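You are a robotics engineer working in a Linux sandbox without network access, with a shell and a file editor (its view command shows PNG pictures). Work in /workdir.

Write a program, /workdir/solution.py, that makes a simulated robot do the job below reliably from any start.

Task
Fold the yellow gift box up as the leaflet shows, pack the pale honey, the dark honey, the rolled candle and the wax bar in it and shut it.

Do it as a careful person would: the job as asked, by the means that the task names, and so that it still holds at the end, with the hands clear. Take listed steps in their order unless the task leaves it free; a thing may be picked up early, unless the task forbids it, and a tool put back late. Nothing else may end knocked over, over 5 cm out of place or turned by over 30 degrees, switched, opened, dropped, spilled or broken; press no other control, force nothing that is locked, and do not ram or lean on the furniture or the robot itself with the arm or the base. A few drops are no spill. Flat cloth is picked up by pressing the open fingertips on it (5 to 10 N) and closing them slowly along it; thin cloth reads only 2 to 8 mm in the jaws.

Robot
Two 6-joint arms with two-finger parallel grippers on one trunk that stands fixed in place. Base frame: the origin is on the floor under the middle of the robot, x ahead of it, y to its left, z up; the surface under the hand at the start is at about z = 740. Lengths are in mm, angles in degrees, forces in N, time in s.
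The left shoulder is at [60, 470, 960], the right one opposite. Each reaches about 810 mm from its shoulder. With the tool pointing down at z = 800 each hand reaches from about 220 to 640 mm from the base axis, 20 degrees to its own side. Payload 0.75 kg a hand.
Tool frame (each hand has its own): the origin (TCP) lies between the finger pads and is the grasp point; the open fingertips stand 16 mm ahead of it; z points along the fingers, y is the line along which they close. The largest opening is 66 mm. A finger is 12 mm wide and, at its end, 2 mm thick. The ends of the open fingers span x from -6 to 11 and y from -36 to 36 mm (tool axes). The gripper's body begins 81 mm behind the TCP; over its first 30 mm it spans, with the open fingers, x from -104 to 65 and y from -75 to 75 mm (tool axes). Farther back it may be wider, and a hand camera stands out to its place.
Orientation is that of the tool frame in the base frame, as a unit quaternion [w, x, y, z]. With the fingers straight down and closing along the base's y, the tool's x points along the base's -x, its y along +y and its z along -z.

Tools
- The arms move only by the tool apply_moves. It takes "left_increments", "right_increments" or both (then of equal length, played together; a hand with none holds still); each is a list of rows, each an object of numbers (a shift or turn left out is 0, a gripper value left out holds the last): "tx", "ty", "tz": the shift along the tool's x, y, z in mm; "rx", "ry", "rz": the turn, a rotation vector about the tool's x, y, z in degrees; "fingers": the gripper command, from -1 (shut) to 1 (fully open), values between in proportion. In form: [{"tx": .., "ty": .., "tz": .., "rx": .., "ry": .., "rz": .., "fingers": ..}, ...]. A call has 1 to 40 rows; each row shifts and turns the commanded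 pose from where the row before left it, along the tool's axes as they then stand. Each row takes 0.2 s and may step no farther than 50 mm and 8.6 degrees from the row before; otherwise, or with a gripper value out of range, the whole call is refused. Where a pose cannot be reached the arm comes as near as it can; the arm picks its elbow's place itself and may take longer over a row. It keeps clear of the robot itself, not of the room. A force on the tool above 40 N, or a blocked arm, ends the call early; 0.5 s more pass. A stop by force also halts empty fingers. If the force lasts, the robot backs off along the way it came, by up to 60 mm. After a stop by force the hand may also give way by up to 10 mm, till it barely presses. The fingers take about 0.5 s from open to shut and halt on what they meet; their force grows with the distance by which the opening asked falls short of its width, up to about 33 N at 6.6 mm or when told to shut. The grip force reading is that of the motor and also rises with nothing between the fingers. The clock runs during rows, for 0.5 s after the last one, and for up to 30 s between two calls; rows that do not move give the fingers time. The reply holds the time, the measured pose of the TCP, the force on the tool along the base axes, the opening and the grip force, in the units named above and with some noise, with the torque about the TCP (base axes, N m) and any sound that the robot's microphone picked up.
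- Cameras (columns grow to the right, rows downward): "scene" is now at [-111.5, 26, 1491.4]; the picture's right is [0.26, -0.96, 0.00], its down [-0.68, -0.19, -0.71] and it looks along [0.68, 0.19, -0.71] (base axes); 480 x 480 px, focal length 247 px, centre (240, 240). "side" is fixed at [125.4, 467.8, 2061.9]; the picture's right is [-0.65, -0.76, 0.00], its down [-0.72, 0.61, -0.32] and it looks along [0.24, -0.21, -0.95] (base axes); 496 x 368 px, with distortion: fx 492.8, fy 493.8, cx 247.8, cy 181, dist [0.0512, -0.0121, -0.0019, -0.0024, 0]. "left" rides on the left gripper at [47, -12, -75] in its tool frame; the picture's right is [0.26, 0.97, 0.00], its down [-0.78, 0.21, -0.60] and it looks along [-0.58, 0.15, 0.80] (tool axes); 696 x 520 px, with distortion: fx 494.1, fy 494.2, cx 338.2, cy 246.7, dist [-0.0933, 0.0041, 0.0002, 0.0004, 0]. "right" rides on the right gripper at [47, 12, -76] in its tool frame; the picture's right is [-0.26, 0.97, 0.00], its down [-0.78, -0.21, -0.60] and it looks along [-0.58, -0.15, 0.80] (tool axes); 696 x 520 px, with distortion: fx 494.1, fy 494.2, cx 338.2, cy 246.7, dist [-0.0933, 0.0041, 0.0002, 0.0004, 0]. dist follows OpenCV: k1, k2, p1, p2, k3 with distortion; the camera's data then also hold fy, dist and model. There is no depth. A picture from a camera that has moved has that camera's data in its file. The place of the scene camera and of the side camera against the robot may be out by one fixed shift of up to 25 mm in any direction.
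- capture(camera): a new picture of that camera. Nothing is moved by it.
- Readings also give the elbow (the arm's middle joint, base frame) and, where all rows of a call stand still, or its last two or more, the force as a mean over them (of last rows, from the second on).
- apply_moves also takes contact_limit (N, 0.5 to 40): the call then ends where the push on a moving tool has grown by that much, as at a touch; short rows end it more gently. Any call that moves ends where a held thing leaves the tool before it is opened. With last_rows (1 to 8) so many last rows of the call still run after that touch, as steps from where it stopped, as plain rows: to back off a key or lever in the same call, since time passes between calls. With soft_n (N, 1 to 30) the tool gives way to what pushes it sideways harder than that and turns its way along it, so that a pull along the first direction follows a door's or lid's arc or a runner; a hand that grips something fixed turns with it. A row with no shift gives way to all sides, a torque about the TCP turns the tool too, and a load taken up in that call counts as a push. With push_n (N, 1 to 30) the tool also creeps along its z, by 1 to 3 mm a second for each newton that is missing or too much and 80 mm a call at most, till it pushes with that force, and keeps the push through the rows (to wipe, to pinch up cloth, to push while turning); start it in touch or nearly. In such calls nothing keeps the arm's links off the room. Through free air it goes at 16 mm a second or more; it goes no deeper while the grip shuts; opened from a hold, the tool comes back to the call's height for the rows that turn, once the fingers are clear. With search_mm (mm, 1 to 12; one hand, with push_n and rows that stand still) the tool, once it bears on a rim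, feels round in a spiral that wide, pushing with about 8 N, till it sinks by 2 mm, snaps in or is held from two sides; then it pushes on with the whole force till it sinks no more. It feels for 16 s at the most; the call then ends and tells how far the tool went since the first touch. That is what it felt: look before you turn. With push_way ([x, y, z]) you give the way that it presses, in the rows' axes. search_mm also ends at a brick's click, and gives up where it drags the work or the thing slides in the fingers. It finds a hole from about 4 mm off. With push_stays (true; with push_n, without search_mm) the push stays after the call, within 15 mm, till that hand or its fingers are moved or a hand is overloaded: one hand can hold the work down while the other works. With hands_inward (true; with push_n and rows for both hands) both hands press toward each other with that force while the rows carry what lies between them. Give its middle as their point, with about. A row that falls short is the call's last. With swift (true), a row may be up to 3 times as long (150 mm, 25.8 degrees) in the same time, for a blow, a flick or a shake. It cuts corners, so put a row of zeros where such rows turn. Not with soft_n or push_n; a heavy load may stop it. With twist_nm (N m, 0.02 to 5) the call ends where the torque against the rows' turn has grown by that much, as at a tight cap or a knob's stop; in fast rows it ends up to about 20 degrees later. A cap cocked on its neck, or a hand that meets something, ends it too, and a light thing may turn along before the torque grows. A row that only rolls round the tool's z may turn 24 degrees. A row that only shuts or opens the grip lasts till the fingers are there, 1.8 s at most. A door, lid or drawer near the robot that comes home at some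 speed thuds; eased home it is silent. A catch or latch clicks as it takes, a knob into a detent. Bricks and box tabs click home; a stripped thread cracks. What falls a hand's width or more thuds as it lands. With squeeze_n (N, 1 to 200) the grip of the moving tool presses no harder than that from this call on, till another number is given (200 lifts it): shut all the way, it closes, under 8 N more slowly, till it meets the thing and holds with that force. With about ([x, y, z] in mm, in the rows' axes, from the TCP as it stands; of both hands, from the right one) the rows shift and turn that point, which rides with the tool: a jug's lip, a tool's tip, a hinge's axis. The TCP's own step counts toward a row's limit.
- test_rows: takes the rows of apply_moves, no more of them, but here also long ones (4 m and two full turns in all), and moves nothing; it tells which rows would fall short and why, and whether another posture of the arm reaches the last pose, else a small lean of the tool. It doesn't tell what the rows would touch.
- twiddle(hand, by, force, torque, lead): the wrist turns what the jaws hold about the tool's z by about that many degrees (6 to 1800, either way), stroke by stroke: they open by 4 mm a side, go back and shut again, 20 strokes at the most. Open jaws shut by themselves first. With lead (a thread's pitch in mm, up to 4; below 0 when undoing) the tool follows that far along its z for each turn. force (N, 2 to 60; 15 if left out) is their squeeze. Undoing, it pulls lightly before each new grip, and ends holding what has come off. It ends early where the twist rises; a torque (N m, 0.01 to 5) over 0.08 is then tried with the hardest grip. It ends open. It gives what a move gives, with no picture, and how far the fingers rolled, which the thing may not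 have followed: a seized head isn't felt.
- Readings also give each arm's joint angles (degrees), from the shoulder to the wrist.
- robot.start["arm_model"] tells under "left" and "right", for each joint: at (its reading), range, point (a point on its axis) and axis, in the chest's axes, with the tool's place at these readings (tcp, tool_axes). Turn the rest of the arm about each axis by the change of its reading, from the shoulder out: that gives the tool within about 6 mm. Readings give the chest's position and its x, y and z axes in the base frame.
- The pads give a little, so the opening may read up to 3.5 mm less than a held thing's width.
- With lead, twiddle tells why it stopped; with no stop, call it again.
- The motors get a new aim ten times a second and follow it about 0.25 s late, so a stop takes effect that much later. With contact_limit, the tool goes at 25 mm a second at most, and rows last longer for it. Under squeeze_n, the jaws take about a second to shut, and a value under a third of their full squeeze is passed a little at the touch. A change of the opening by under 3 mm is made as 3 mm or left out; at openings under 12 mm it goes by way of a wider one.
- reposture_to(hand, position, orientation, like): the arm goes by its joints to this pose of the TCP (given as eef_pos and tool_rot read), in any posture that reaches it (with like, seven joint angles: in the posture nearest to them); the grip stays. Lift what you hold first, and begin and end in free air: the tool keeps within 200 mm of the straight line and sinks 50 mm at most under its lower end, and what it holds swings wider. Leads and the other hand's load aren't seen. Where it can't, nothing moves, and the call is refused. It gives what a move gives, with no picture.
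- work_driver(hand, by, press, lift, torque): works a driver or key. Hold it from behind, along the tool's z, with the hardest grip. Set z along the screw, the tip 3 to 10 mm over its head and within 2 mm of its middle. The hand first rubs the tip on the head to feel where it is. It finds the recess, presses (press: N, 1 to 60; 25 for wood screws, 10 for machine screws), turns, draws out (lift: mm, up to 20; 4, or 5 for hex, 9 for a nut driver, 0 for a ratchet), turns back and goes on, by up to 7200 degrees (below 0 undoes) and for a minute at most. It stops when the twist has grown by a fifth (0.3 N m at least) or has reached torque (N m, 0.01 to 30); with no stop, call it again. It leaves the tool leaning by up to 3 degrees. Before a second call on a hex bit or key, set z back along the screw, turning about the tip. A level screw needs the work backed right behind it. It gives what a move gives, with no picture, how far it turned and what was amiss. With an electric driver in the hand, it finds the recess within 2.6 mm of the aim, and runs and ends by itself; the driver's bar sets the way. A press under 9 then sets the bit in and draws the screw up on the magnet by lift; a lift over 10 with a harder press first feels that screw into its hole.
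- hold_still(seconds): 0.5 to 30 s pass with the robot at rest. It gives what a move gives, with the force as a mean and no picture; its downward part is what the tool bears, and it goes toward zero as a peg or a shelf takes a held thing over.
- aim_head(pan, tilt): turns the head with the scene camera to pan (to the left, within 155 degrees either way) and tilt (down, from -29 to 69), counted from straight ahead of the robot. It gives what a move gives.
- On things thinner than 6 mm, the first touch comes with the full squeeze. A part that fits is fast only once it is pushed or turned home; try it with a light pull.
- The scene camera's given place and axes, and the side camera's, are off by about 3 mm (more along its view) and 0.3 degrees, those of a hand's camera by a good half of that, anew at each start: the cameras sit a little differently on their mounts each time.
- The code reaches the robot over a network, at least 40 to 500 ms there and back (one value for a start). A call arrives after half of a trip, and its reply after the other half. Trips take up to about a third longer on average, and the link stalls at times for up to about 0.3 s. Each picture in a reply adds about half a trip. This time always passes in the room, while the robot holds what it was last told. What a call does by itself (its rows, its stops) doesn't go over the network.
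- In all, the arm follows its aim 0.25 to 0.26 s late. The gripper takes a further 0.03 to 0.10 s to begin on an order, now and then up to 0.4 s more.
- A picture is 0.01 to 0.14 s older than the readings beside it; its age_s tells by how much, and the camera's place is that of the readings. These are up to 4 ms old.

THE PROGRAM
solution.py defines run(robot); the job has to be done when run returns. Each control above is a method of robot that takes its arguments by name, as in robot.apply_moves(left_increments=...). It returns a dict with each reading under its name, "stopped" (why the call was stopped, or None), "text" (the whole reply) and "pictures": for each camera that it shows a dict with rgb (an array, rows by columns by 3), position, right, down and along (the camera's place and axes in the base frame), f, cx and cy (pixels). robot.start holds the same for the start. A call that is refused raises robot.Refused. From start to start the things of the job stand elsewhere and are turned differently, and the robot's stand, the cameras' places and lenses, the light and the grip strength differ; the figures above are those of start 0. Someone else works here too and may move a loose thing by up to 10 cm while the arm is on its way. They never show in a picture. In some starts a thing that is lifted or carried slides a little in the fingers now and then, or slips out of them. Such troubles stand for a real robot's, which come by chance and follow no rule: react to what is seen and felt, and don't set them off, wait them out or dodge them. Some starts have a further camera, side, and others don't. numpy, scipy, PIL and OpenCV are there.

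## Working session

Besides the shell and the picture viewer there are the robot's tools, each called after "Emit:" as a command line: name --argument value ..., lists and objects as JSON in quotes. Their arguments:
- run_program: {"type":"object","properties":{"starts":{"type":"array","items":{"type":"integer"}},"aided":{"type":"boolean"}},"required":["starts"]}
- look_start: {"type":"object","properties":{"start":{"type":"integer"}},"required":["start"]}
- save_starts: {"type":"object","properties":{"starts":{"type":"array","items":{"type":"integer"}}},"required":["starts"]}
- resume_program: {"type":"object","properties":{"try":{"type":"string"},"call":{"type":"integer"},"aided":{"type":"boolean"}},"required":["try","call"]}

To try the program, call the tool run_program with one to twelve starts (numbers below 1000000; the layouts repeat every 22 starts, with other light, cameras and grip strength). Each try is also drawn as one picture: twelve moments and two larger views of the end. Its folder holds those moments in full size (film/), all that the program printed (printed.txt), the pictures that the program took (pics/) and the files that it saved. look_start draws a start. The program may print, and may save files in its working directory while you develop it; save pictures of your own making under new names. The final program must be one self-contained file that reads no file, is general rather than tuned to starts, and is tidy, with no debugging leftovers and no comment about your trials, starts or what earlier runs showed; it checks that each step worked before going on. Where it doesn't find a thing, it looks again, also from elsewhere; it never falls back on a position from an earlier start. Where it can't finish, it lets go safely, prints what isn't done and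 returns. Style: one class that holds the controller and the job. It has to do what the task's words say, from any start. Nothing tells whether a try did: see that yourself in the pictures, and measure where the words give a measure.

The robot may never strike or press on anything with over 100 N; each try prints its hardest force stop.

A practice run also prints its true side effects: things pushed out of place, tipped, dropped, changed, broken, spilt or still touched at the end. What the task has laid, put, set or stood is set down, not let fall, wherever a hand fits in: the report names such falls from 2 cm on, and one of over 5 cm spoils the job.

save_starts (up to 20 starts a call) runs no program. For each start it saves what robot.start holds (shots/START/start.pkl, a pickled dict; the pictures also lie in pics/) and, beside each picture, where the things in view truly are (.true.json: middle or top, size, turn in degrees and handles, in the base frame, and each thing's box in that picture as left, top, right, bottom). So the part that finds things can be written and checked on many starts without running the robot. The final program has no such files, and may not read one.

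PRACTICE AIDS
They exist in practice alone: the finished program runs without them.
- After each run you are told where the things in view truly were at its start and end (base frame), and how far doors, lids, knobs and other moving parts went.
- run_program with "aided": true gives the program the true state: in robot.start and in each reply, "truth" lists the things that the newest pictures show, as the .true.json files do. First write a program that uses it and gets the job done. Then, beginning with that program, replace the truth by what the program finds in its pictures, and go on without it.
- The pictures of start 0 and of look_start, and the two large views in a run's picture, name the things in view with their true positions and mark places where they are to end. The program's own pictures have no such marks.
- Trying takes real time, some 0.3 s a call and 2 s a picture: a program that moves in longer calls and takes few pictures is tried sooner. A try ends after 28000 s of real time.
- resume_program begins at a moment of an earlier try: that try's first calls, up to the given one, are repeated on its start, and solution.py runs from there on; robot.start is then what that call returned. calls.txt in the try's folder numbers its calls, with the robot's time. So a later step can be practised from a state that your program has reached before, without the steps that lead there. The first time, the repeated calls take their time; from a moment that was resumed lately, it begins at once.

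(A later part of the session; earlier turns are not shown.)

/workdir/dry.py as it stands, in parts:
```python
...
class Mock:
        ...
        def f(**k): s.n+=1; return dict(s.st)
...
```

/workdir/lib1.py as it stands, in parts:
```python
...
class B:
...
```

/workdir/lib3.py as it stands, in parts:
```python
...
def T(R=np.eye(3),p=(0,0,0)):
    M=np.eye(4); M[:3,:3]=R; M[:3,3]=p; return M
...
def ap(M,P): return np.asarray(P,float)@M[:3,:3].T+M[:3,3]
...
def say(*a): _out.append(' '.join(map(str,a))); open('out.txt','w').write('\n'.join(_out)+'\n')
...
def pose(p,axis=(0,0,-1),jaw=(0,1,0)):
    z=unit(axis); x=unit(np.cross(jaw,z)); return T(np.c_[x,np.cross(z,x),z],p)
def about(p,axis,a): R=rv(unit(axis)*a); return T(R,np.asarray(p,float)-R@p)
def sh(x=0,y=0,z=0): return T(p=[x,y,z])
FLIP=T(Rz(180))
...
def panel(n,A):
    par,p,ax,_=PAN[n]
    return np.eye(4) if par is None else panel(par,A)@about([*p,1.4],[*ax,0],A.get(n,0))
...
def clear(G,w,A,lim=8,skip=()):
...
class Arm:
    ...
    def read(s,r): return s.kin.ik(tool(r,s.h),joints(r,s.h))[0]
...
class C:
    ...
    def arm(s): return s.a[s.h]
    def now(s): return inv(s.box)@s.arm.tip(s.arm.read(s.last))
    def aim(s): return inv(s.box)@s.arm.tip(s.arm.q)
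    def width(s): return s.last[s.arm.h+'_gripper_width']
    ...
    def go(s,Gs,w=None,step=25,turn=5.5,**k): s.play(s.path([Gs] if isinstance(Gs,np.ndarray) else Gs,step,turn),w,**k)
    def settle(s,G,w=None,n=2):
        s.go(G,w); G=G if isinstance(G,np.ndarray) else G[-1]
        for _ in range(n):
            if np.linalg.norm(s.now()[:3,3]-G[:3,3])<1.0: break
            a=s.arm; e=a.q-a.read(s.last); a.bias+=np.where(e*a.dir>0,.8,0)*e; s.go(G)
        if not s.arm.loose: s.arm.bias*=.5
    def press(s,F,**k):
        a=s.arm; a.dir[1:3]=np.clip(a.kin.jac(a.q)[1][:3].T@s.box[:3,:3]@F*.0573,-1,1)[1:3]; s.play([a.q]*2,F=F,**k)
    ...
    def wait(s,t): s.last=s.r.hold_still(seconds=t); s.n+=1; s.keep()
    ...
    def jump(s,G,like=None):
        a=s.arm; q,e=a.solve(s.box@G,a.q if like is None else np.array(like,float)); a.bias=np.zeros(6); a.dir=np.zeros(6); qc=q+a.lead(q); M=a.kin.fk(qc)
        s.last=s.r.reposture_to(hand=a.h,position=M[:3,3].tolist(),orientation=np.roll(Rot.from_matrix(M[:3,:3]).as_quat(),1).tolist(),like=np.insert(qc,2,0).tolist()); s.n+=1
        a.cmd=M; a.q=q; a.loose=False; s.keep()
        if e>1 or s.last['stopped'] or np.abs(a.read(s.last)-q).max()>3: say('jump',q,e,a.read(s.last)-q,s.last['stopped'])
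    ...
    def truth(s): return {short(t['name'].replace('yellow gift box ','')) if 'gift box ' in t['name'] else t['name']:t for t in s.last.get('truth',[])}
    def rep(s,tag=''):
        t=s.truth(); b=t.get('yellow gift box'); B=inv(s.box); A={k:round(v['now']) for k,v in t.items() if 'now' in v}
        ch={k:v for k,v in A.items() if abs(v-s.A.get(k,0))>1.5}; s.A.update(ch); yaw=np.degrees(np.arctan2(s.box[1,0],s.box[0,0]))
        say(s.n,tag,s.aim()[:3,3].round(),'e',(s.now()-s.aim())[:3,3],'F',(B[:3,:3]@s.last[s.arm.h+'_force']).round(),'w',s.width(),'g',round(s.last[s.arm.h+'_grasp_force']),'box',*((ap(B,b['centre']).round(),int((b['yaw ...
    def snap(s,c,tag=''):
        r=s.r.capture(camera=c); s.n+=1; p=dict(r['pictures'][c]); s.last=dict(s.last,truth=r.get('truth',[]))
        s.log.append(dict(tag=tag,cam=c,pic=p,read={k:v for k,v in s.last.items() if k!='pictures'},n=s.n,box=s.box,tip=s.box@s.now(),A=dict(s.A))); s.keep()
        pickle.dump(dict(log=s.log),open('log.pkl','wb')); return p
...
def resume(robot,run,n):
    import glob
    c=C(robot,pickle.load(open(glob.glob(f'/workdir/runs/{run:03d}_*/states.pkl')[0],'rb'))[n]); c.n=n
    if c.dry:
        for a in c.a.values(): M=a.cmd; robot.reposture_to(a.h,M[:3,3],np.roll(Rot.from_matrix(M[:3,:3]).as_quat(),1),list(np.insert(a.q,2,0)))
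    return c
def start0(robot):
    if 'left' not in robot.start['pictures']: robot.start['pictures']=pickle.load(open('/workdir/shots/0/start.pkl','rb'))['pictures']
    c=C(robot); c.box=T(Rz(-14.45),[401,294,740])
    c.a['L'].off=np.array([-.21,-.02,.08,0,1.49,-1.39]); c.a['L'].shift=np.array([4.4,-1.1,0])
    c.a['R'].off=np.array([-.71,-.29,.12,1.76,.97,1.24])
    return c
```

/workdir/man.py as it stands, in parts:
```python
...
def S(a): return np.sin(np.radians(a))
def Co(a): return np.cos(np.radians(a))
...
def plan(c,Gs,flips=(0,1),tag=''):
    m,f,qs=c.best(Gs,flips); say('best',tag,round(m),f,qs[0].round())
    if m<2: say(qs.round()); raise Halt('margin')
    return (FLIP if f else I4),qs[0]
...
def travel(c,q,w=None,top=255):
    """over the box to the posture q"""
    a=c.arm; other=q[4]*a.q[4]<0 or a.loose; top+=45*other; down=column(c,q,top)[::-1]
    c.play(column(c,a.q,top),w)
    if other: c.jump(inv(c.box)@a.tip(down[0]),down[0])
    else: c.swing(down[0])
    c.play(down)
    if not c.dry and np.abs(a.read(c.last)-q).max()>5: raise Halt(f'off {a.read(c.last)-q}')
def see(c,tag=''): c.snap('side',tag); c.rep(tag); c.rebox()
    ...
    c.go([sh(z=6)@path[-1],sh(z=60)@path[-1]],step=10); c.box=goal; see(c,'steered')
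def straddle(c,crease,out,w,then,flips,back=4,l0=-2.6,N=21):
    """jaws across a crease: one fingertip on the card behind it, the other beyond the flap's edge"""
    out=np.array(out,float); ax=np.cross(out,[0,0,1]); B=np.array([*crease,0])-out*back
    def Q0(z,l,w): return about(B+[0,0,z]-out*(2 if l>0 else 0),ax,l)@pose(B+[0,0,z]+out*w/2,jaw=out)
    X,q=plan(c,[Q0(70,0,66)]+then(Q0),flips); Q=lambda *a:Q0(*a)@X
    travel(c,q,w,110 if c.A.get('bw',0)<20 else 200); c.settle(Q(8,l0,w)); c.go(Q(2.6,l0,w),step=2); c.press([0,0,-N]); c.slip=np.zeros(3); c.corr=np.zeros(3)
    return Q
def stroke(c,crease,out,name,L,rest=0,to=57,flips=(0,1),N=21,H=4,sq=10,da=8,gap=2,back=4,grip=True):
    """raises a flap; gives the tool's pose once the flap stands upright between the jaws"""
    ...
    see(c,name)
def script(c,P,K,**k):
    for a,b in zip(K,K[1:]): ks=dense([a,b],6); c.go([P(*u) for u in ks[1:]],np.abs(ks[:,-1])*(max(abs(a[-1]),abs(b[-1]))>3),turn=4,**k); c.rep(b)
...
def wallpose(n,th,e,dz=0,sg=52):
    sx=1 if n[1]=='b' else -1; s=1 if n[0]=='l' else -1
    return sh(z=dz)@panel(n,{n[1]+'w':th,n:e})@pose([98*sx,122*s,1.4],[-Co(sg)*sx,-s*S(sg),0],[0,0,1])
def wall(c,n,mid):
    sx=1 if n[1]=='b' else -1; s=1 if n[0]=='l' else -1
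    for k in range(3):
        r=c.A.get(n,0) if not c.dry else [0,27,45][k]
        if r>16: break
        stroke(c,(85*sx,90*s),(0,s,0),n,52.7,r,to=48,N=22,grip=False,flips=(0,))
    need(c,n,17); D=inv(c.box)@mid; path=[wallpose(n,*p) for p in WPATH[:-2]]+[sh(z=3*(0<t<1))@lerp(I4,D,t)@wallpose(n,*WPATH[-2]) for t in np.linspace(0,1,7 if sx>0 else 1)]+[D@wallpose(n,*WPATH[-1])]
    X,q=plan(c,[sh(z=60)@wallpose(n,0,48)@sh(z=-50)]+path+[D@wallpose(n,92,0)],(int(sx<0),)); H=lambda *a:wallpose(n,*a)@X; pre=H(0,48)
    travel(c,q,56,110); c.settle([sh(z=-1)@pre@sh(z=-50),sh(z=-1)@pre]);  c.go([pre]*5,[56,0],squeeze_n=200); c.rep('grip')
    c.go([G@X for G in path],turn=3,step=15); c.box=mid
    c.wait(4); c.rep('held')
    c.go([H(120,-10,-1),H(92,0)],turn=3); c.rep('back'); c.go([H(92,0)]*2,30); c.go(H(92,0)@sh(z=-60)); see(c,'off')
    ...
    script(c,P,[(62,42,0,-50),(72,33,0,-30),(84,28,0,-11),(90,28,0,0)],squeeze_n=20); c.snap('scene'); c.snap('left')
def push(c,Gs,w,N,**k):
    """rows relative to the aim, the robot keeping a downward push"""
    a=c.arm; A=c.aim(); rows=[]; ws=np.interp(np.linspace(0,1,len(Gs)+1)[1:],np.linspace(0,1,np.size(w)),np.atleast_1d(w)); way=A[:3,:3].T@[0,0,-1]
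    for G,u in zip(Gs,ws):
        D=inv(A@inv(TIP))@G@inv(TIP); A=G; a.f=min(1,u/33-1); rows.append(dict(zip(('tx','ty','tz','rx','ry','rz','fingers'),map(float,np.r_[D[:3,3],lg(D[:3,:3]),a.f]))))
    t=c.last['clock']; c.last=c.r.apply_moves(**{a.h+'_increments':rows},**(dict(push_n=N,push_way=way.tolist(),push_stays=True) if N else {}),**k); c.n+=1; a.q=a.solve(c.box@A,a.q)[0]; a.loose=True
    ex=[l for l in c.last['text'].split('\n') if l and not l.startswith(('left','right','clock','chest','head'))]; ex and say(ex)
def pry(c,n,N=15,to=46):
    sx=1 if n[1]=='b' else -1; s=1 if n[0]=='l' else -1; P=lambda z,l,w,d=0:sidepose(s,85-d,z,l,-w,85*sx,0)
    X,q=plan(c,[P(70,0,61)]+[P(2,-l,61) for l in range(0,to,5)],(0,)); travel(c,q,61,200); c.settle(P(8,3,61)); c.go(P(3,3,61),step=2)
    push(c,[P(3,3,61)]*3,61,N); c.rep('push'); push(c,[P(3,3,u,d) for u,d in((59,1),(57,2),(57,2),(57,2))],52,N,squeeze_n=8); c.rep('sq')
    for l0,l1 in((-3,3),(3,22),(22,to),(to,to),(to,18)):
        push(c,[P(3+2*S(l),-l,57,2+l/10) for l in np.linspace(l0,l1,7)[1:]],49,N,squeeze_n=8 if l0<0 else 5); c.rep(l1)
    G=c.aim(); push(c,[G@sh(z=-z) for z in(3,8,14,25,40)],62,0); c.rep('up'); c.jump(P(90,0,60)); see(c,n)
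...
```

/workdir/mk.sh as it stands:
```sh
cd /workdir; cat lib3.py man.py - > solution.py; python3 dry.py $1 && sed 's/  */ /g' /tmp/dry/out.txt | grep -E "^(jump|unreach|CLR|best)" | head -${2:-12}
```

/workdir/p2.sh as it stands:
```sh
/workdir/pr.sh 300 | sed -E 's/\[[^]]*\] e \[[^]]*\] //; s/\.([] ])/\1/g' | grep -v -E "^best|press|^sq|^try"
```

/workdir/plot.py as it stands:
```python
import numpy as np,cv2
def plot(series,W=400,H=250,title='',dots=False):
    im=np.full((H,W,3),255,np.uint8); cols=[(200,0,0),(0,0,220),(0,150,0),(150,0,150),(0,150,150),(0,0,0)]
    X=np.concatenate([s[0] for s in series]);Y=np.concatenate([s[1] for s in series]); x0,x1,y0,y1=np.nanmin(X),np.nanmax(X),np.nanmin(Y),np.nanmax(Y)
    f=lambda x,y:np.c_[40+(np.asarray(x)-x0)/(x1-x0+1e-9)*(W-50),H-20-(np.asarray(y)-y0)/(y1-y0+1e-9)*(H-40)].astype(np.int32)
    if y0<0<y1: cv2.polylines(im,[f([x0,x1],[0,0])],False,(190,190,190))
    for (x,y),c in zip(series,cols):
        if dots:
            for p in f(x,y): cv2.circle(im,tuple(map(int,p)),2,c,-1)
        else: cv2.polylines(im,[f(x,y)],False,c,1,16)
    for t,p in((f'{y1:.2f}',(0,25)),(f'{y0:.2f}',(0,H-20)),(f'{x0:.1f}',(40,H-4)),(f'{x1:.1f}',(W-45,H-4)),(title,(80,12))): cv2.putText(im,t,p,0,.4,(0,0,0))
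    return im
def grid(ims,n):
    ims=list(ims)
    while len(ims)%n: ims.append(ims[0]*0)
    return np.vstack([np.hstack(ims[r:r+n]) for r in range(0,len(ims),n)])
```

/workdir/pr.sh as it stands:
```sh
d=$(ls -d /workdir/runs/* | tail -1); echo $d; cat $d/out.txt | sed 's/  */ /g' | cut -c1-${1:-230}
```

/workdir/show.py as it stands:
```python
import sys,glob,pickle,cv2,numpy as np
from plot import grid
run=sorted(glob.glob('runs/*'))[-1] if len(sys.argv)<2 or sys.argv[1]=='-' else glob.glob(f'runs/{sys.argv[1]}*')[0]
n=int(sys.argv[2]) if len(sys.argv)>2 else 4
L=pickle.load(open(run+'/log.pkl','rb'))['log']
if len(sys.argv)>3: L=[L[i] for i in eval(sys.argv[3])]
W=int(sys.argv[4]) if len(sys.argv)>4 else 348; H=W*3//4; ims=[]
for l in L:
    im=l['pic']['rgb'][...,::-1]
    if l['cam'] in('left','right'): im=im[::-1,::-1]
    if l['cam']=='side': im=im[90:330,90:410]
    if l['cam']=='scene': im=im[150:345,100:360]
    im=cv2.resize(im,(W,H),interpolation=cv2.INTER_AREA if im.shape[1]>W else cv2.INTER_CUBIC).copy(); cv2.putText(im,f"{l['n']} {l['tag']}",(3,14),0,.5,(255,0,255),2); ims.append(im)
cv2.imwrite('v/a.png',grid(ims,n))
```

Emit:
resume_program --try "056_start0" --call 210 --aided true

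```text
start 0: the program ran to its end; ended at 569 s after 38 calls; force stops 0; side effects: gift left side is still touched; gift left roll is still touched; gift left inner is still touched; picture: runs/065_start0/film.png
truly, at the start (base frame, mm): yellow gift box middle [401.0, 294.0, 741.0], turned -104.0 degrees; pale honey middle [479.0, -148.0, 767.0], turned 146.0 degrees; yellow gift box inside top [405.0, 293.0, 743.0], turned -104.0 degrees; dark honey middle [413.0, -103.0, 767.0], turned 146.0 degrees; rolled candle middle [536.0, -65.0, 765.0], turned 146.0 degrees; wax bar middle [469.0, -20.0, 758.0], turned -124.0 degrees; yellow gift box right outer wall middle [370.0, 173.0, 741.0], turned to -0.0 degrees (shut 90.0, open 0.0); yellow gift box right front ear middle [288.0, 204.0, 741.0], turned to -0.0 degrees (shut 90.0, open 0.0); honey gift fittings board middle [474.0, -84.0, 744.0], turned 146.0 degrees; yellow gift box right wall top middle [361.0, 139.0, 741.0], turned to 0.0 degrees (shut 90.0, open 0.0); yellow gift box front wall middle [316.0, 316.0, 741.0], turned to 0.0 degrees (shut 90.0, open 0.0); yellow gift box right back ear middle [456.0, 161.0, 741.0], turned to 0.0 degrees (shut 90.0, open 0.0); yellow gift box right inner wall middle [353.0, 106.0, 741.0], turned to 0.0 degrees (shut 90.0, open 0.0); yellow gift box back wall middle [486.0, 272.0, 741.0], turned to -0.0 degrees (shut 90.0, open 0.0); yellow gift box left front ear middle [345.0, 427.0, 741.0], turned to -0.0 degrees (shut 90.0, open 0.0); yellow gift box left outer wall middle [432.0, 415.0, 741.0], turned to -0.0 degrees (shut 90.0, open 0.0)
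truly, at the end (base frame, mm): yellow gift box middle [394.0, 338.0, 741.0], turned -100.0 degrees; pale honey middle [479.0, -148.0, 767.0], turned 146.0 degrees; yellow gift box inside top [398.0, 338.0, 743.0], turned -100.0 degrees; dark honey middle [413.0, -103.0, 767.0], turned 146.0 degrees; rolled candle middle [536.0, -65.0, 765.0], turned 146.0 degrees; wax bar middle [469.0, -20.0, 758.0], turned -124.0 degrees; yellow gift box left wall top middle [419.0, 488.0, 770.0], turned to 62.5 degrees (shut 90.0, open 0.0); yellow gift box left inner wall middle [419.0, 488.0, 804.0], turned to 4.8 degrees (shut 90.0, open 0.0); yellow gift box left outer wall middle [415.0, 459.0, 754.0], turned to 23.0 degrees (shut 90.0, open 0.0); yellow gift box left front ear middle [370.0, 438.0, 777.0], turned to 81.4 degrees (shut 90.0, open 0.0); yellow gift box left back ear middle [454.0, 426.0, 778.0], turned to 74.7 degrees (shut 90.0, open 0.0); yellow gift box left lid wing middle [507.0, 426.0, 853.0], turned to 0.4 degrees (shut 90.0, open 0.0); yellow gift box front wall middle [330.0, 349.0, 772.0], turned to 74.4 degrees (shut 90.0, open 0.0); yellow gift box back wall middle [460.0, 327.0, 771.0], turned to 70.4 degrees (shut 90.0, open 0.0); yellow gift box lid middle [490.0, 322.0, 852.0], turned to -0.6 degrees (shut 90.0, open 0.0); yellow gift box tuck flap middle [518.0, 318.0, 930.0], turned to 0.0 degrees (shut 90.0, open 0.0)
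truly, parts that move: yellow gift box right outer wall turns from 90 (shut) to 0 (open) degrees: -0 at the start, -0 to 84.3 on the way, 41.6 at the end; yellow gift box right front ear turns from 90 (shut) to 0 (open) degrees: -0 at the start, -0 to 87.7 on the way, 84.4 at the end; yellow gift box right wall top turns from 90 (shut) to 0 (open) degrees: 0 at the start, 0 to 1.2 on the way, 1 at the end; yellow gift box front wall turns from 90 (shut) to 0 (open) degrees: 0 at the start, 0 to 90.2 on the way, 74.4 at the end; yellow gift box right back ear turns from 90 (shut) to 0 (open) degrees: 0 at the start, 0 to 78.4 on the way, 77.9 at the end; yellow gift box right inner wall turns from 90 (shut) to 0 (open) degrees: 0 at the start, 0 to 0.5 on the way, 0.5 at the end; yellow gift box back wall turns from 90 (shut) to 0 (open) degrees: -0 at the start, -0 to 71.8 on the way, 70.4 at the end; yellow gift box left front ear turns from 90 (shut) to 0 (open) degrees: -0 at the start, -0 to 89 on the way, 81.4 at the end
```

```bash
cd /workdir && ./p2.sh; python3 show.py - 3 "range(len(L))" 420
```

```text
/workdir/runs/065_start0
218 drawn F [ 2 -0 10] w 23.9 g 0 box [-5 1 2] 1 0 lfe=85 low=33 fw=90
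220 lean F [-8 -1 2] w 23.9 g 0 box [-5 1 6] 1 4 lfe=82 fw=76
223 seat F [ 0 -1 -5] w 23.9 g 0 box [-5 2 1] 1 0 lfe=80
230 grip F [ 6 5 -0] w 1.8 g 33 box [ 2 -1 2] 0 0 
231 1 F [ 6 3 -2] w 1.8 g 33 box [ 2 -2 2] 0 1 liw=9 lwt=8 low=68 lfe=82 lbe=81
232 5 F [-1 1 4] w 1.8 g 33 box [ 1 -2 2] 0 1 liw=15 lwt=22 lfe=87 low=81 lbe=86
233 9 F [-5 3 3] w 1.8 g 33 box [1 6 3] 0 1 lwt=46 low=88 lfe=89 lbe=90
235 (62, 92, -58, 30) F [-4 3 5] w 30.1 g 0 box [ 2 -15 1] 1 0 liw=9 lwt=39 rfe=84
236 (60, 83, -20, 34) F [ 5 -1 -3] w 33.1 g 0 box [ 4 -30 2] 2 0 liw=3 lwt=26 low=86 lbe=88
237 (58, 68, 18, 34) F [-5 -2 2] w 33.1 g 0 box [ 13 -71 1] 7 0 lwt=22 low=58 lfe=82 lbe=76
238 (58, 64, 18, 0) F [-5 -3 2] w 1.8 g 33 box [ -1 -85 4] 0 2 low=47 fw=74
239 (58, 63, -14, 0) F [1 1 5] w 1.8 g 33 box [ -2 -77 4] 0 3 liw=12 lwt=45
240 (58, 63, -14, -62) F [ 0 -1 -5] w 62.1 g 0 box [ -6 -79 1] 0 0 liw=1 lwt=22 low=49
241 (62, 42, 0, -50) F [-3 -2 1] w 49.0 g 0 box [ -6 -78 1] 0 0 low=40
243 (72, 33, 0, -30) F [-0 0 5] w 30.2 g 0 box [ -5 -75 1] 0 0 liw=4 lwt=29 low=28
244 (84, 28, 0, -11) F [-4 -1 4] w 11.3 g 1 box [ -8 -65 1] -1 0 lwt=44 liw=10 low=25
245 (90, 28, 0, 0) F [ 1 -1 3] w 2.3 g 20 box [ -8 -63 2] 0 0 lwt=62 liw=5 low=23
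```

View /workdir/v/a.png

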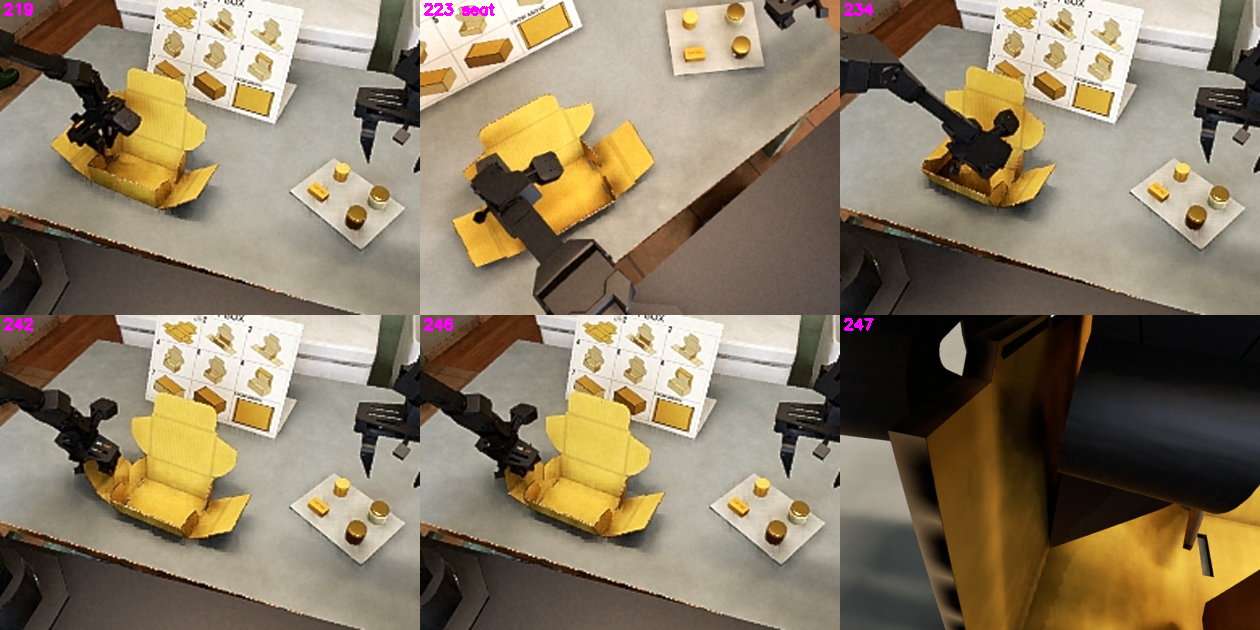

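```bash
cd /workdir && ./pr.sh | sed -n 2,6p
```

```text
best 41 0 [ -2. 15. 113. 0. 50. -103.]
217 press [-0. 93. 63.] e [-0.9 -0.6 -1.6] F [ 5. 0. 12.] w 65.3 g 0 box [-0. -0. 2.] 0 0 
218 drawn [ 0. 93. 52.] e [-3.2 -2.3 -3.9] F [ 2. -0. 10.] w 23.9 g 0 box [-5. 1. 2.] 1 0 lfe=85 low=33 fw=90
220 lean [ 1. 93. 56.] e [-4.1 -1.5 -6.9] F [-8. -1. 2.] w 23.9 g 0 box [-5. 1. 6.] 1 4 lfe=82 fw=76
223 seat [ 0. 94. 92.] e [ 1.7 0.5 -0.3] F [ 0. -1. -5.] w 23.9 g 0 box [-5. 2. 1.] 1 0 lfe=80
```

```bash
cd /workdir && grep -o -h -E "\b[a-z]{2,4}=1[3-9][0-9]" runs/*/out.txt | sort | uniq -c | awk '{printf "%s(%s) ",$2,$1}'; echo; ls runs/060_start0; grep -l "on the way" -r runs 2>/dev/null | head -3; sed -E 's/  */ /g; s/\[[^]]*\] e \[[^]]*\] //; s/\.([] ])/\1/g' runs/060_start0/out.txt | cut -c1-150 | tail -22
```

```text
bw=132(1) bw=134(1) bw=138(1) bw=144(1) bw=145(1) bw=146(1) bw=147(1) fw=131(1) fw=136(1) fw=138(1) fw=140(1) fw=145(1) lbe=132(1) lfe=137(1) lfe=143(2) lfe=145(1) rbe=137(1) rfe=148(2) 
calls.txt
film
film.png
log.pkl
out.txt
pics
printed.txt
solution.py
states.pkl
140 top F [ 7 -4 12] w 64.6 g 0 box [11 6 1] 0 0 rfe=148 fw=60
143 rfe F [-0 -1 -5] w 25.7 g 0 box [13 7 2] -1 0 rfe=85 fw=68
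best rbe -2 1 [ 45 63 43 147 -107 -42]
[[ 45 63 43 147 -107 -42]
 [ 40 60 62 146 -92 -37]
 [ 41 59 64 146 -91 -33]
 [ 41 57 67 146 -90 -29]
 [ 41 56 69 145 -89 -25]
 [ 42 55 71 145 -88 -21]
 [ 43 52 77 143 -83 -8]
 [ 44 50 82 141 -78 4]
 [ 45 47 88 137 -73 15]
 [ 45 45 93 133 -69 25]
 [ 45 42 97 132 -63 29]
 [ 44 40 101 130 -57 34]
 [ 43 37 105 128 -51 39]
 [ 42 35 109 124 -46 45]
 [ 40 33 112 123 -40 46]
 [ 38 31 115 123 -35 47]
 [ 35 29 117 122 -29 48]
 [ 32 28 119 122 -24 49]]
HALT margin
```

```bash
cd /workdir && ./mk.sh <<'E'
def job(robot):
    c=resume(robot,60,35); n='lbe'; H=lambda e:panel(n,{n:e})@pose([85,132,1.4],[0,-1,0],[0,0,1])
    X,q=plan(c,[sh(z=60)@H(48)@sh(z=-50)]+[H(e) for e in range(48,160,10)]); travel(c,q,56,110); c.settle([H(48)@X@sh(z=-50),H(48)@X]); c.go([H(48)@X]*5,[56,0],squeeze_n=200); c.rep('grip')
    c.go([H(e)@X for e in range(50,131,10)],turn=4); c.rep(130)
    for e in(140,145,150,155,159): c.go(H(e)@X,turn=2); c.rep(e); say(clear(H(e)@X,3,{n:e},skip=(n,)))
    c.wait(10); c.go([H(e)@X for e in range(150,89,-10)],turn=4); c.go([H(90)@X]*3,50); c.wait(2); c.rep('rest')
E
grep "{" /tmp/dry/out.txt
```

```text
dry ok 17
best 5 1 [-30. 11. 124. 49. 60. -36.]
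{}
{}
{'rail/table': 5, 'rail/base': 7, 'rail/bw': 3, 'rail/lid': 6}
{'rail/table': -7, 'rail/base': 6, 'rail/bw': -1, 'rail/lid': 4, 'rail/rbe': 0, 'rail/row': 5, 'rail/rlw': 8}
{'rail/table': -18, 'rail/base': 6, 'rail/bw': -1, 'rail/lid': 4, 'rail/rbe': 0, 'rail/row': 5, 'rail/rlw': 8}
```

```bash
cd /workdir && ./mk.sh <<'E'
def job(robot):
    c=resume(robot,60,95); n='lfe'; H=lambda th,e:wallpose(n,th,e)@FLIP
    c.go([H(min(42,e-48),e) for e in range(50,131,10)],turn=4); c.rep(130)
    for e in(140,148,156,164,172): c.go(H(42,e),turn=2); c.rep(e); say(clear(H(42,e),3,{n:e,'fw':42,'bw':80},skip=(n,)),c.arm.q)
    c.wait(10); c.go([H(42,e) for e in range(160,99,-10)],turn=4); c.rep('back'); c.go([H(42,100)]*3,40); c.wait(2); c.rep('rest')
E
grep "{" /tmp/dry/out.txt
```

```text
dry ok 10
{} [ 24.7  20.3 132.6 -57.4  45.3  30.7]
{} [ 28.7  22.8 134.6 -65.2  48.   36.9]
{'fm/fw': 6} [ 32.5  26.  136.5 -72.1  51.3  42.6]
{'fp/fw': 8, 'fm/fw': 1} [ 36.   29.7 138.2 -78.3  55.1  47.7]
{'mount/fw': -1, 'mount/rfe': -1, 'fp/fw': 4, 'fm/fw': -1} [ 39.1  34.1 139.8 -83.7  59.4  52.3]
```

Emit:
resume_program --try "060_start0" --call 96 --aided true

```text
start 0: the program ran to its end; ended at 236 s after 10 calls; force stops 2, the hardest at 50 N; side effects: none; picture: runs/066_start0/film.png
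truly, at the start (base frame, mm): yellow gift box middle [401.0, 294.0, 741.0], turned -104.0 degrees; pale honey middle [479.0, -148.0, 767.0], turned 146.0 degrees; yellow gift box inside top [405.0, 293.0, 743.0], turned -104.0 degrees; dark honey middle [413.0, -103.0, 767.0], turned 146.0 degrees; rolled candle middle [536.0, -65.0, 765.0], turned 146.0 degrees; wax bar middle [469.0, -20.0, 758.0], turned -124.0 degrees; yellow gift box right outer wall middle [370.0, 173.0, 741.0], turned to -0.0 degrees (shut 90.0, open 0.0); yellow gift box right front ear middle [288.0, 204.0, 741.0], turned to -0.0 degrees (shut 90.0, open 0.0); honey gift fittings board middle [474.0, -84.0, 744.0], turned 146.0 degrees; yellow gift box right wall top middle [361.0, 139.0, 741.0], turned to 0.0 degrees (shut 90.0, open 0.0); yellow gift box front wall middle [316.0, 316.0, 741.0], turned to 0.0 degrees (shut 90.0, open 0.0); yellow gift box right back ear middle [456.0, 161.0, 741.0], turned to 0.0 degrees (shut 90.0, open 0.0); yellow gift box right inner wall middle [353.0, 106.0, 741.0], turned to 0.0 degrees (shut 90.0, open 0.0); yellow gift box back wall middle [486.0, 272.0, 741.0], turned to -0.0 degrees (shut 90.0, open 0.0); yellow gift box left front ear middle [345.0, 427.0, 741.0], turned to -0.0 degrees (shut 90.0, open 0.0); yellow gift box left outer wall middle [432.0, 415.0, 741.0], turned to -0.0 degrees (shut 90.0, open 0.0)
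truly, at the end (base frame, mm): yellow gift box middle [440.0, 393.0, 741.0], turned -102.0 degrees; pale honey middle [479.0, -148.0, 767.0], turned 146.0 degrees; yellow gift box inside top [444.0, 392.0, 743.0], turned -102.0 degrees; dark honey middle [413.0, -103.0, 767.0], turned 146.0 degrees; rolled candle middle [536.0, -65.0, 765.0], turned 146.0 degrees; wax bar middle [469.0, -20.0, 758.0], turned -124.0 degrees; yellow gift box left front ear middle [382.0, 494.0, 775.0], turned to 96.7 degrees (shut 90.0, open 0.0); yellow gift box left outer wall middle [465.0, 515.0, 742.0], turned to 0.2 degrees (shut 90.0, open 0.0); yellow gift box front wall middle [355.0, 410.0, 751.0], turned to 18.4 degrees (shut 90.0, open 0.0); yellow gift box left wall top middle [473.0, 549.0, 742.0], turned to 0.5 degrees (shut 90.0, open 0.0); yellow gift box left back ear middle [524.0, 492.0, 771.0], turned to 3.1 degrees (shut 90.0, open 0.0); yellow gift box left inner wall middle [480.0, 583.0, 742.0], turned to 0.1 degrees (shut 90.0, open 0.0); yellow gift box back wall middle [502.0, 380.0, 772.0], turned to 76.1 degrees (shut 90.0, open 0.0); yellow gift box left lid wing middle [544.0, 478.0, 856.0], turned to 1.1 degrees (shut 90.0, open 0.0); yellow gift box lid middle [523.0, 375.0, 856.0], turned to -0.3 degrees (shut 90.0, open 0.0); yellow gift box right front ear middle [333.0, 298.0, 751.0], turned to 1.0 degrees (shut 90.0, open 0.0)
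truly, parts that move: yellow gift box right outer wall turns from 90 (shut) to 0 (open) degrees: -0 at the start, -0 to 2 on the way, 1.9 at the end; yellow gift box right front ear turns from 90 (shut) to 0 (open) degrees: -0 at the start, -0 to 1.2 on the way, 1 at the end; yellow gift box right wall top turns from 90 (shut) to 0 (open) degrees: 0 at the start, 0 to 0 on the way, 0 at the end; yellow gift box front wall turns from 90 (shut) to 0 (open) degrees: 0 at the start, 0 to 39.3 on the way, 18.4 at the end; yellow gift box right back ear turns from 90 (shut) to 0 (open) degrees: 0 at the start, 0 to 0 on the way, 0 at the end; yellow gift box right inner wall turns from 90 (shut) to 0 (open) degrees: 0 at the start, 0 to 0 on the way, 0 at the end; yellow gift box back wall turns from 90 (shut) to 0 (open) degrees: -0 at the start, -0 to 85 on the way, 76.1 at the end; yellow gift box left front ear turns from 90 (shut) to 0 (open) degrees: -0 at the start, -0 to 162.6 on the way, 96.7 at the end
```

```bash
cd /workdir && ./pr.sh | grep -v "{"
```

```text
/workdir/runs/066_start0
96 130 [-71. 69. 47.] e [-0.3 -1. -0.2] F [2. 1. 4.] w 1.8 g 33 box [-2. -0. 2.] 0 0 lfe=129 fw=39
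97 140 [-74. 65. 44.] e [-0.4 -0.2 0.1] F [ 1. -0. 4.] w 2.0 g 33 box [-2. 1. 2.] -1 1 lfe=139
98 148 [-76. 63. 42.] e [-0.9 0.6 -0. ] F [1. 0. 4.] w 1.8 g 33 box [-2. 2. 2.] -1 1 lfe=147
99 156 [-79. 61. 39.] e [-0.8 0.3 0.5] F [ 3. -1. 3.] w 2.0 g 33 box [-3. 2. 3.] -1 1 lfe=155
100 164 [-81. 59. 36.] e [-0.5 0.9 0.5] F [ 3. -0. 4.] w 2.0 g 34 box [-2. 2. 3.] -1 1 lfe=163
101 172 [-84. 58. 32.] e [2.4 1.1 3.4] F [ 6. 1. 10.] w 3.1 g 33 box [-1. -2. 5.] -4 2 fw=32 row=2
103 back [-66. 84. 53.] e [ 1.9 -0.7 1.5] F [-5. -3. 3.] w 1.8 g 33 box [ 1. -3. 3.] -2 1 lfe=99 fw=36
105 rest [-66. 84. 53.] e [0.8 0.8 0.2] F [0. 1. 2.] w 39.8 g 0 box [ 1. -3. 1.] -2 0 lfe=97 fw=18
```

```bash
cd /workdir && ./mk.sh <<'E'
def job(robot):
    c=resume(robot,60,46); n='lbe'; H=lambda th,e,dz=0:wallpose(n,th,e,dz)
    for th,e,N in((152,-26,10),(154,-28,18),(157,-30,24),(160,-32,28),(163,-34,28)): c.go([H(th,e)]*2,turn=2,F=[0,0,-N]); c.snap('side'); c.rep(th); say(clear(H(th,e),3,{n:e,'bw':th},skip=(n,)),c.arm.q)
    c.wait(4); c.go([H(140,-20),H(120,-10,-1),H(100,0)],turn=3); c.rep('back'); c.go([H(100,0)]*3,40); c.wait(2); c.rep('rest')
E
grep "{" /tmp/dry/out.txt
```

```text
dry ok 14
{} [-29.1  40.6 105.2  59.8  64.6 -42.2]
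{} [-29.   39.9 106.4  60.4  63.3 -45.3]
{} [-29.1  39.2 108.1  62.   62.  -50.2]
{} [-29.3  38.6 109.8  63.8  60.6 -55.3]
{} [-29.4  38.  111.6  65.8  59.3 -60.5]
```

Emit:
resume_program --try "060_start0" --call 47 --aided true

```text
start 0: the program ran to its end; ended at 132 s after 14 calls; force stops 0; side effects: none; picture: runs/067_start0/film.png
truly, at the start (base frame, mm): yellow gift box middle [401.0, 294.0, 741.0], turned -104.0 degrees; pale honey middle [479.0, -148.0, 767.0], turned 146.0 degrees; yellow gift box inside top [405.0, 293.0, 743.0], turned -104.0 degrees; dark honey middle [413.0, -103.0, 767.0], turned 146.0 degrees; rolled candle middle [536.0, -65.0, 765.0], turned 146.0 degrees; wax bar middle [469.0, -20.0, 758.0], turned -124.0 degrees; yellow gift box right outer wall middle [370.0, 173.0, 741.0], turned to -0.0 degrees (shut 90.0, open 0.0); yellow gift box right front ear middle [288.0, 204.0, 741.0], turned to -0.0 degrees (shut 90.0, open 0.0); honey gift fittings board middle [474.0, -84.0, 744.0], turned 146.0 degrees; yellow gift box right wall top middle [361.0, 139.0, 741.0], turned to 0.0 degrees (shut 90.0, open 0.0); yellow gift box front wall middle [316.0, 316.0, 741.0], turned to 0.0 degrees (shut 90.0, open 0.0); yellow gift box right back ear middle [456.0, 161.0, 741.0], turned to 0.0 degrees (shut 90.0, open 0.0); yellow gift box right inner wall middle [353.0, 106.0, 741.0], turned to 0.0 degrees (shut 90.0, open 0.0); yellow gift box back wall middle [486.0, 272.0, 741.0], turned to -0.0 degrees (shut 90.0, open 0.0); yellow gift box left front ear middle [345.0, 427.0, 741.0], turned to -0.0 degrees (shut 90.0, open 0.0); yellow gift box left outer wall middle [432.0, 415.0, 741.0],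 turned to -0.0 degrees (shut 90.0, open 0.0)
truly, at the end (base frame, mm): yellow gift box middle [416.0, 389.0, 741.0], turned -106.0 degrees; pale honey middle [479.0, -148.0, 767.0], turned 146.0 degrees; yellow gift box inside top [420.0, 388.0, 743.0], turned -106.0 degrees; dark honey middle [413.0, -103.0, 767.0], turned 146.0 degrees; rolled candle middle [536.0, -65.0, 765.0], turned 146.0 degrees; wax bar middle [469.0, -20.0, 758.0], turned -124.0 degrees; yellow gift box left back ear middle [502.0, 485.0, 772.0], turned to 2.9 degrees (shut 90.0, open 0.0); yellow gift box left wall top middle [459.0, 543.0, 742.0], turned to 1.2 degrees (shut 90.0, open 0.0); yellow gift box left outer wall middle [450.0, 510.0, 742.0], turned to 0.6 degrees (shut 90.0, open 0.0); yellow gift box left inner wall middle [469.0, 576.0, 744.0], turned to 1.2 degrees (shut 90.0, open 0.0); yellow gift box left lid wing middle [504.0, 474.0, 860.0], turned to 1.1 degrees (shut 90.0, open 0.0); yellow gift box left front ear middle [364.0, 523.0, 742.0], turned to 1.2 degrees (shut 90.0, open 0.0); yellow gift box back wall middle [472.0, 374.0, 773.0], turned to 87.1 degrees (shut 90.0, open 0.0); yellow gift box lid middle [476.0, 373.0, 859.0], turned to 0.7 degrees (shut 90.0, open 0.0); yellow gift box front wall middle [332.0, 413.0, 742.0], turned to 0.4 degrees (shut 90.0, open 0.0); yellow gift box tuck flap middle [479.0, 372.0, 942.0], turned to 0.6 degrees (shut 90.0, open 0.0)
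truly, parts that move: yellow gift box right outer wall turns from 90 (shut) to 0 (open) degrees: -0 at the start, -0 to -0 on the way, -0 at the end; yellow gift box right front ear turns from 90 (shut) to 0 (open) degrees: -0 at the start, -0 to -0 on the way, -0 at the end; yellow gift box right wall top turns from 90 (shut) to 0 (open) degrees: 0 at the start, 0 to 0 on the way, 0 at the end; yellow gift box front wall turns from 90 (shut) to 0 (open) degrees: 0 at the start, 0 to 0.9 on the way, 0.4 at the end; yellow gift box right back ear turns from 90 (shut) to 0 (open) degrees: 0 at the start, -13.3 to 0 on the way, -13.3 at the end; yellow gift box right inner wall turns from 90 (shut) to 0 (open) degrees: 0 at the start, 0 to 0 on the way, 0 at the end; yellow gift box back wall turns from 90 (shut) to 0 (open) degrees: -0 at the start, -0 to 147.5 on the way, 87.1 at the end; yellow gift box left front ear turns from 90 (shut) to 0 (open) degrees: -0 at the start, -0 to 3.5 on the way, 1.2 at the end
```

```bash
cd /workdir && ./pr.sh | grep -v "{"
```

```text
/workdir/runs/067_start0
48 152 [ 26. 119. 33.] e [2. 2.1 2.3] F [3. 1. 7.] w 2.5 g 33 box [-2. -6. 6.] -1 3 lbe=-24
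50 154 [ 26. 118. 33.] e [2.1 2.4 1.9] F [ 8. 7. 15.] w 2.9 g 33 box [-2. -6. 6.] -1 3 
52 157 [ 25. 118. 32.] e [3.1 3.1 1.9] F [11. 7. 17.] w 4.0 g 33 box [-2. -6. 6.] -1 3 
54 160 [ 23. 117. 32.] e [4.1 4.1 1.7] F [12. 6. 20.] w 5.0 g 33 box [-2. -6. 7.] -1 3 
56 163 [ 22. 117. 31.] e [3.8 4.3 3. ] F [14. 6. 20.] w 5.6 g 34 box [-3. -7. 7.] 0 3 bw=148
58 back [ 49. 122. 42.] e [ 2.4 -0.5 2.2] F [-4. -4. 6.] w 1.8 g 33 box [-7. -6. 27.] -6 10 lbe=3 lwt=6 liw=2 bw=101
60 rest [ 49. 122. 42.] e [-0.6 -0.1 -1.2] F [ 1. -0. 2.] w 39.8 g 0 box [-9. -3. 1.] -6 0 lwt=1 bw=87 rbe=-13
```

```bash
cd /workdir && python3 - <<'E'
s=open('man.py').read()
a=s.index("def push"); s=s[:a]
a=s.index("def straddle"); b=s.index("def script"); s=s[:a]+s[b:]
s=s.replace("stroke(c,(85*sx,90*s),(0,s,0),n,52.7,r,to=48,N=22,grip=False,flips=(0,))","pry(c,n)")
s+='''def pry(c,n,N=21,to=44,sq=9,back=8.5):
    """one fingertip pins the wall, the other bites the ear's edge and lifts it; the second bite sits higher on the finger"""
    sx=1 if n[1]=='b' else -1; s=1 if n[0]=='l' else -1; F=[0,-1.5*s,-N]; w=52.7+back
    P=lambda z,l,u:about([0,s*(88-back),z],[s,0,0],l)@pose([85*sx,s*(90-back+u/2),z])
    X,q=plan(c,[P(70,0,66)]+[P(2,l,61) for l in range(0,to,5)],(0,)); travel(c,q,66,110 if c.A.get('bw',0)<20 else 200); c.settle(P(8,-2.4,66)); c.go(P(2.8,-2.4,66),step=2); c.press(F); tr=[]
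    def do(K,N=N):
        c.go([P(2.6,l,u) for l,u,_ in K],[K[0][2]]+[k[2] for k in K],F=[0,F[1],-N],squeeze_n=sq); f=c.box[:3,:3].T@c.last['left_force']
        tr.append(f"{c.truth().get(n,{}).get('now',0):.0f},w{c.width()},g{c.last['left_grasp_force']:.0f},F{f.round()},e{(c.now()-c.aim())[:3,3].round()} |")
    bite=[(-2.4,u,w-8) for u in(64,62,w,w,w)]
    do(bite+[(l,w,w-8) for l in(0,3,6,9,12)]); do([(12,63,66),(10,66,66),(5,66,66),(0,66,66),(-2,66,66)],N-5)
    do([(-1,u,v) for _,u,v in bite]+[(l,w-l*l/700,w-9) for l in np.linspace(2,to,13)]); do([(l,w-l*l/700,w-2) for l in np.linspace(to,16,7)],N-7)
    c.go([P(2.6,14,63),P(5,14,66),P(12,14,66),P(30,12,66),P(80,0,66)],66); say(n,*tr); see(c,n)
def seat(c,s,a=36):
    """takes the back ear and turns the back wall upright with it"""
    n='lbe' if s>0 else 'rbe'; H=lambda th,e:panel(n,{'bw':th,n:e})@pose([56.5+44,s*121,1.4],[-Co(a),-s*S(a),0],[0,0,-s]); th,e=(c.A['bw'],c.A[n]) if not c.dry else (72,78)
    X,q=plan(c,[H(th,e)@sh(z=-50),H(th,e),H(92,90)],(0,)); travel(c,q,34); c.settle(H(th,e)); c.go([H(th,e)]*3,0,squeeze_n=200); c.rep('ear')
    c.go([H(92,90),sh(z=-1)@H(93,90)],step=5,turn=3); c.rep('down'); c.go(H(89,88)); c.go([c.aim()]*2,30); c.go(c.aim()@sh(z=-60)); see(c,'seat')
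'''
open('man.py','w').write(s)
E
./mk.sh <<'E'
def job(robot):
    c=start0(robot); c.jump(c.aim())
    for n in('lfe','rfe','rbe','lbe'): pry(c,n)
E
```

```text
dry ok 56
best 27 0 [ 9. 6. 132. 0. 40. -4.]
best 27 0 [ 49. 15. 119. 0. 44. 36.]
best 25 0 [38. 38. 78. 0. 62. 25.]
best 25 0 [11. 31. 91. 0. 56. -2.]
```

Emit:
resume_program --try "060_start0" --call 1 --aided true

```text
start 0: the program ran to its end; ended at 113 s after 56 calls; force stops 0; side effects: none; picture: runs/068_start0/film.png
truly, at the start (base frame, mm): yellow gift box middle [401.0, 294.0, 741.0], turned -104.0 degrees; pale honey middle [479.0, -148.0, 767.0], turned 146.0 degrees; yellow gift box inside top [405.0, 293.0, 743.0], turned -104.0 degrees; dark honey middle [413.0, -103.0, 767.0], turned 146.0 degrees; rolled candle middle [536.0, -65.0, 765.0], turned 146.0 degrees; wax bar middle [469.0, -20.0, 758.0], turned -124.0 degrees; yellow gift box right outer wall middle [370.0, 173.0, 741.0], turned to -0.0 degrees (shut 90.0, open 0.0); yellow gift box right front ear middle [288.0, 204.0, 741.0], turned to -0.0 degrees (shut 90.0, open 0.0); honey gift fittings board middle [474.0, -84.0, 744.0], turned 146.0 degrees; yellow gift box right wall top middle [361.0, 139.0, 741.0], turned to 0.0 degrees (shut 90.0, open 0.0); yellow gift box front wall middle [316.0, 316.0, 741.0], turned to 0.0 degrees (shut 90.0, open 0.0); yellow gift box right back ear middle [456.0, 161.0, 741.0], turned to 0.0 degrees (shut 90.0, open 0.0); yellow gift box right inner wall middle [353.0, 106.0, 741.0], turned to 0.0 degrees (shut 90.0, open 0.0); yellow gift box back wall middle [486.0, 272.0, 741.0], turned to -0.0 degrees (shut 90.0, open 0.0); yellow gift box left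 front ear middle [345.0, 427.0, 741.0], turned to -0.0 degrees (shut 90.0, open 0.0); yellow gift box left outer wall middle [432.0, 415.0, 741.0], turned to -0.0 degrees (shut 90.0, open 0.0)
truly, at the end (base frame, mm): yellow gift box middle [405.0, 294.0, 742.0], turned -104.0 degrees; pale honey middle [479.0, -148.0, 767.0], turned 146.0 degrees; yellow gift box inside top [409.0, 293.0, 743.0], turned -104.0 degrees; dark honey middle [413.0, -103.0, 767.0], turned 146.0 degrees; rolled candle middle [536.0, -65.0, 765.0], turned 146.0 degrees; wax bar middle [469.0, -20.0, 758.0], turned -124.0 degrees; yellow gift box left back ear middle [516.0, 384.0, 751.0], turned to 21.2 degrees (shut 90.0, open 0.0); yellow gift box left lid wing middle [600.0, 355.0, 742.0], turned to 0.2 degrees (shut 90.0, open 0.0); yellow gift box left outer wall middle [435.0, 416.0, 742.0], turned to 0.0 degrees (shut 90.0, open 0.0); yellow gift box left wall top middle [443.0, 450.0, 742.0], turned to 0.0 degrees (shut 90.0, open 0.0); yellow gift box left inner wall middle [451.0, 483.0, 742.0], turned to 0.0 degrees (shut 90.0, open 0.0); yellow gift box back wall middle [491.0, 273.0, 742.0], turned to -0.0 degrees (shut 90.0, open 0.0); yellow gift box lid middle [575.0, 253.0, 742.0], turned to 0.0 degrees (shut 90.0, open 0.0); yellow gift box left front ear middle [348.0, 426.0, 742.0], turned to 0.7 degrees (shut 90.0, open 0.0); yellow gift box tuck flap middle [655.0, 233.0, 742.0], turned to 0.0 degrees (shut 90.0, open 0.0); yellow gift box front wall middle [320.0, 315.0, 742.0], turned to -0.0 degrees (shut 90.0, open 0.0)
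truly, parts that move: yellow gift box right outer wall turns from 90 (shut) to 0 (open) degrees: -0 at the start, -0 to -0 on the way, 0 at the end; yellow gift box right front ear turns from 90 (shut) to 0 (open) degrees: -0 at the start, -0 to 15.6 on the way, 7.1 at the end; yellow gift box right wall top turns from 90 (shut) to 0 (open) degrees: 0 at the start, 0 to 0 on the way, -0 at the end; yellow gift box front wall turns from 90 (shut) to 0 (open) degrees: 0 at the start, 0 to 0 on the way, -0 at the end; yellow gift box right back ear turns from 90 (shut) to 0 (open) degrees: 0 at the start, 0 to 50.7 on the way, 21.4 at the end; yellow gift box right inner wall turns from 90 (shut) to 0 (open) degrees: 0 at the start, 0 to 0 on the way, 0 at the end; yellow gift box back wall turns from 90 (shut) to 0 (open) degrees: -0 at the start, -0 to -0 on the way, -0 at the end; yellow gift box left front ear turns from 90 (shut) to 0 (open) degrees: -0 at the start, -0 to 0.7 on the way, 0.7 at the end
```

```bash
cd /workdir && ./p2.sh
```

```text
/workdir/runs/068_start0
lfe 0,w54.2,g0,F[3 1 5],e[-2 -0 -1] | 0,w65.9,g0,F[-10 1 20],e[-2 -1 -0] | 1,w51.7,g0,F[-3 3 12],e[-2 -1 -3] | 1,w58.7,g0,F[4 2 9],e[-2 -0 -0] |
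14 lfe F [-0 -1 -6] w 65.5 g 0 box [ 0 -4 2] 1 0 
rfe 16,w60.1,g8,F[ 5 -6 13],e[-1 -0 -0] | 0,w66.1,g0,F[-6 4 18],e[-0 2 -0] | 7,w50.4,g0,F[ 5 -2 14],e[-2 2 -3] | 7,w59.2,g0,F[-4 3 5],e[-1 2 -0] |
28 rfe F [ 0 1 -4] w 66.1 g 0 box [2 7 2] -1 0 rfe=7
rbe 16,w59.6,g9,F[ 7 -5 15],e[ 1 -0 -1] | 1,w65.5,g0,F[-8 2 15],e[-0 2 -0] | 51,w53.3,g4,F[ 5 -5 18],e[-1 0 -2] | 21,w58.7,g0,F[-9 1 8],e[-1 2 -1] |
42 rbe F [-0 -0 -6] w 65.7 g 0 box [0 6 2] -1 0 rbe=21
lbe 16,w59.0,g6,F[10 2 12],e[-2 -1 -1] | 1,w65.9,g0,F[-13 1 18],e[-1 -1 -0] | 50,w52.6,g5,F[-3 6 17],e[-1 1 -3] | 21,w58.5,g0,F[ 7 2 10],e[-1 2 -0] |
56 lbe F [ 0 0 -5] w 66.1 g 0 box [ 1 -7 2] 0 0 lbe=21
```

```bash
cd /workdir && ./mk.sh <<'E'
def probe(c,n,l0,N,sq,back=8.5,fr=1,flip=0):
    sx=1 if n[1]=='b' else -1; s=1 if n[0]=='l' else -1; F=[0,0,-N]; w=52.7+back
    P=lambda z,l,u:about([0,s*(88-back),z],[s,0,0],l)@pose([85*sx,s*(90-back+u/2),z])
    X,q=plan(c,[P(30,0,66)],(0,)); travel(c,q,66,40); c.settle(P(8,l0,66)); c.go(P(2.8,l0,66),step=2); c.press(F); tr=[]
    def note():
        f=c.box[:3,:3].T@c.last['left_force']; G=c.now(); u=c.width(); A,B=ap(G,[[0,s*u/2,0],[0,-s*u/2,0]])
        tr.append(f"{c.truth().get(n,{}).get('now',0):.0f} w{u} g{c.last['left_grasp_force']:.0f} F{f.round()} A{s*A[1]:.0f},{A[2]:.1f} B{s*B[1]:.0f},{B[2]:.1f} |")
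    def do(K): c.go([P(2.6,l,u) for l,u in K],w-8,F=F,squeeze_n=sq); note()
    note(); do([(l0,u) for u in(64,62,w,w,w)]); do([(0,w),(2,w)]); do([(5,w),(8,w)]); do([(4,w),(0,w),(l0,w)]); c.go([P(3,l0,w)]*4,66); c.go(P(25,0,66)); say(n,l0,N,sq,*tr); see(c)
def job(robot):
    c=start0(robot); c.jump(c.aim())
    for a in((-2.4,21,9),(-3.5,21,9),(-2.4,21,5),(-2.4,26,14)): probe(c,'lfe',*a)
E
```

```text
dry ok 60
best 33 0 [ 9. 13. 134. 0. 31. -4.]
best 33 0 [ 9. 13. 134. 0. 31. -4.]
best 33 0 [ 9. 13. 134. 0. 31. -4.]
best 33 0 [ 9. 13. 134. 0. 31. -4.]
```

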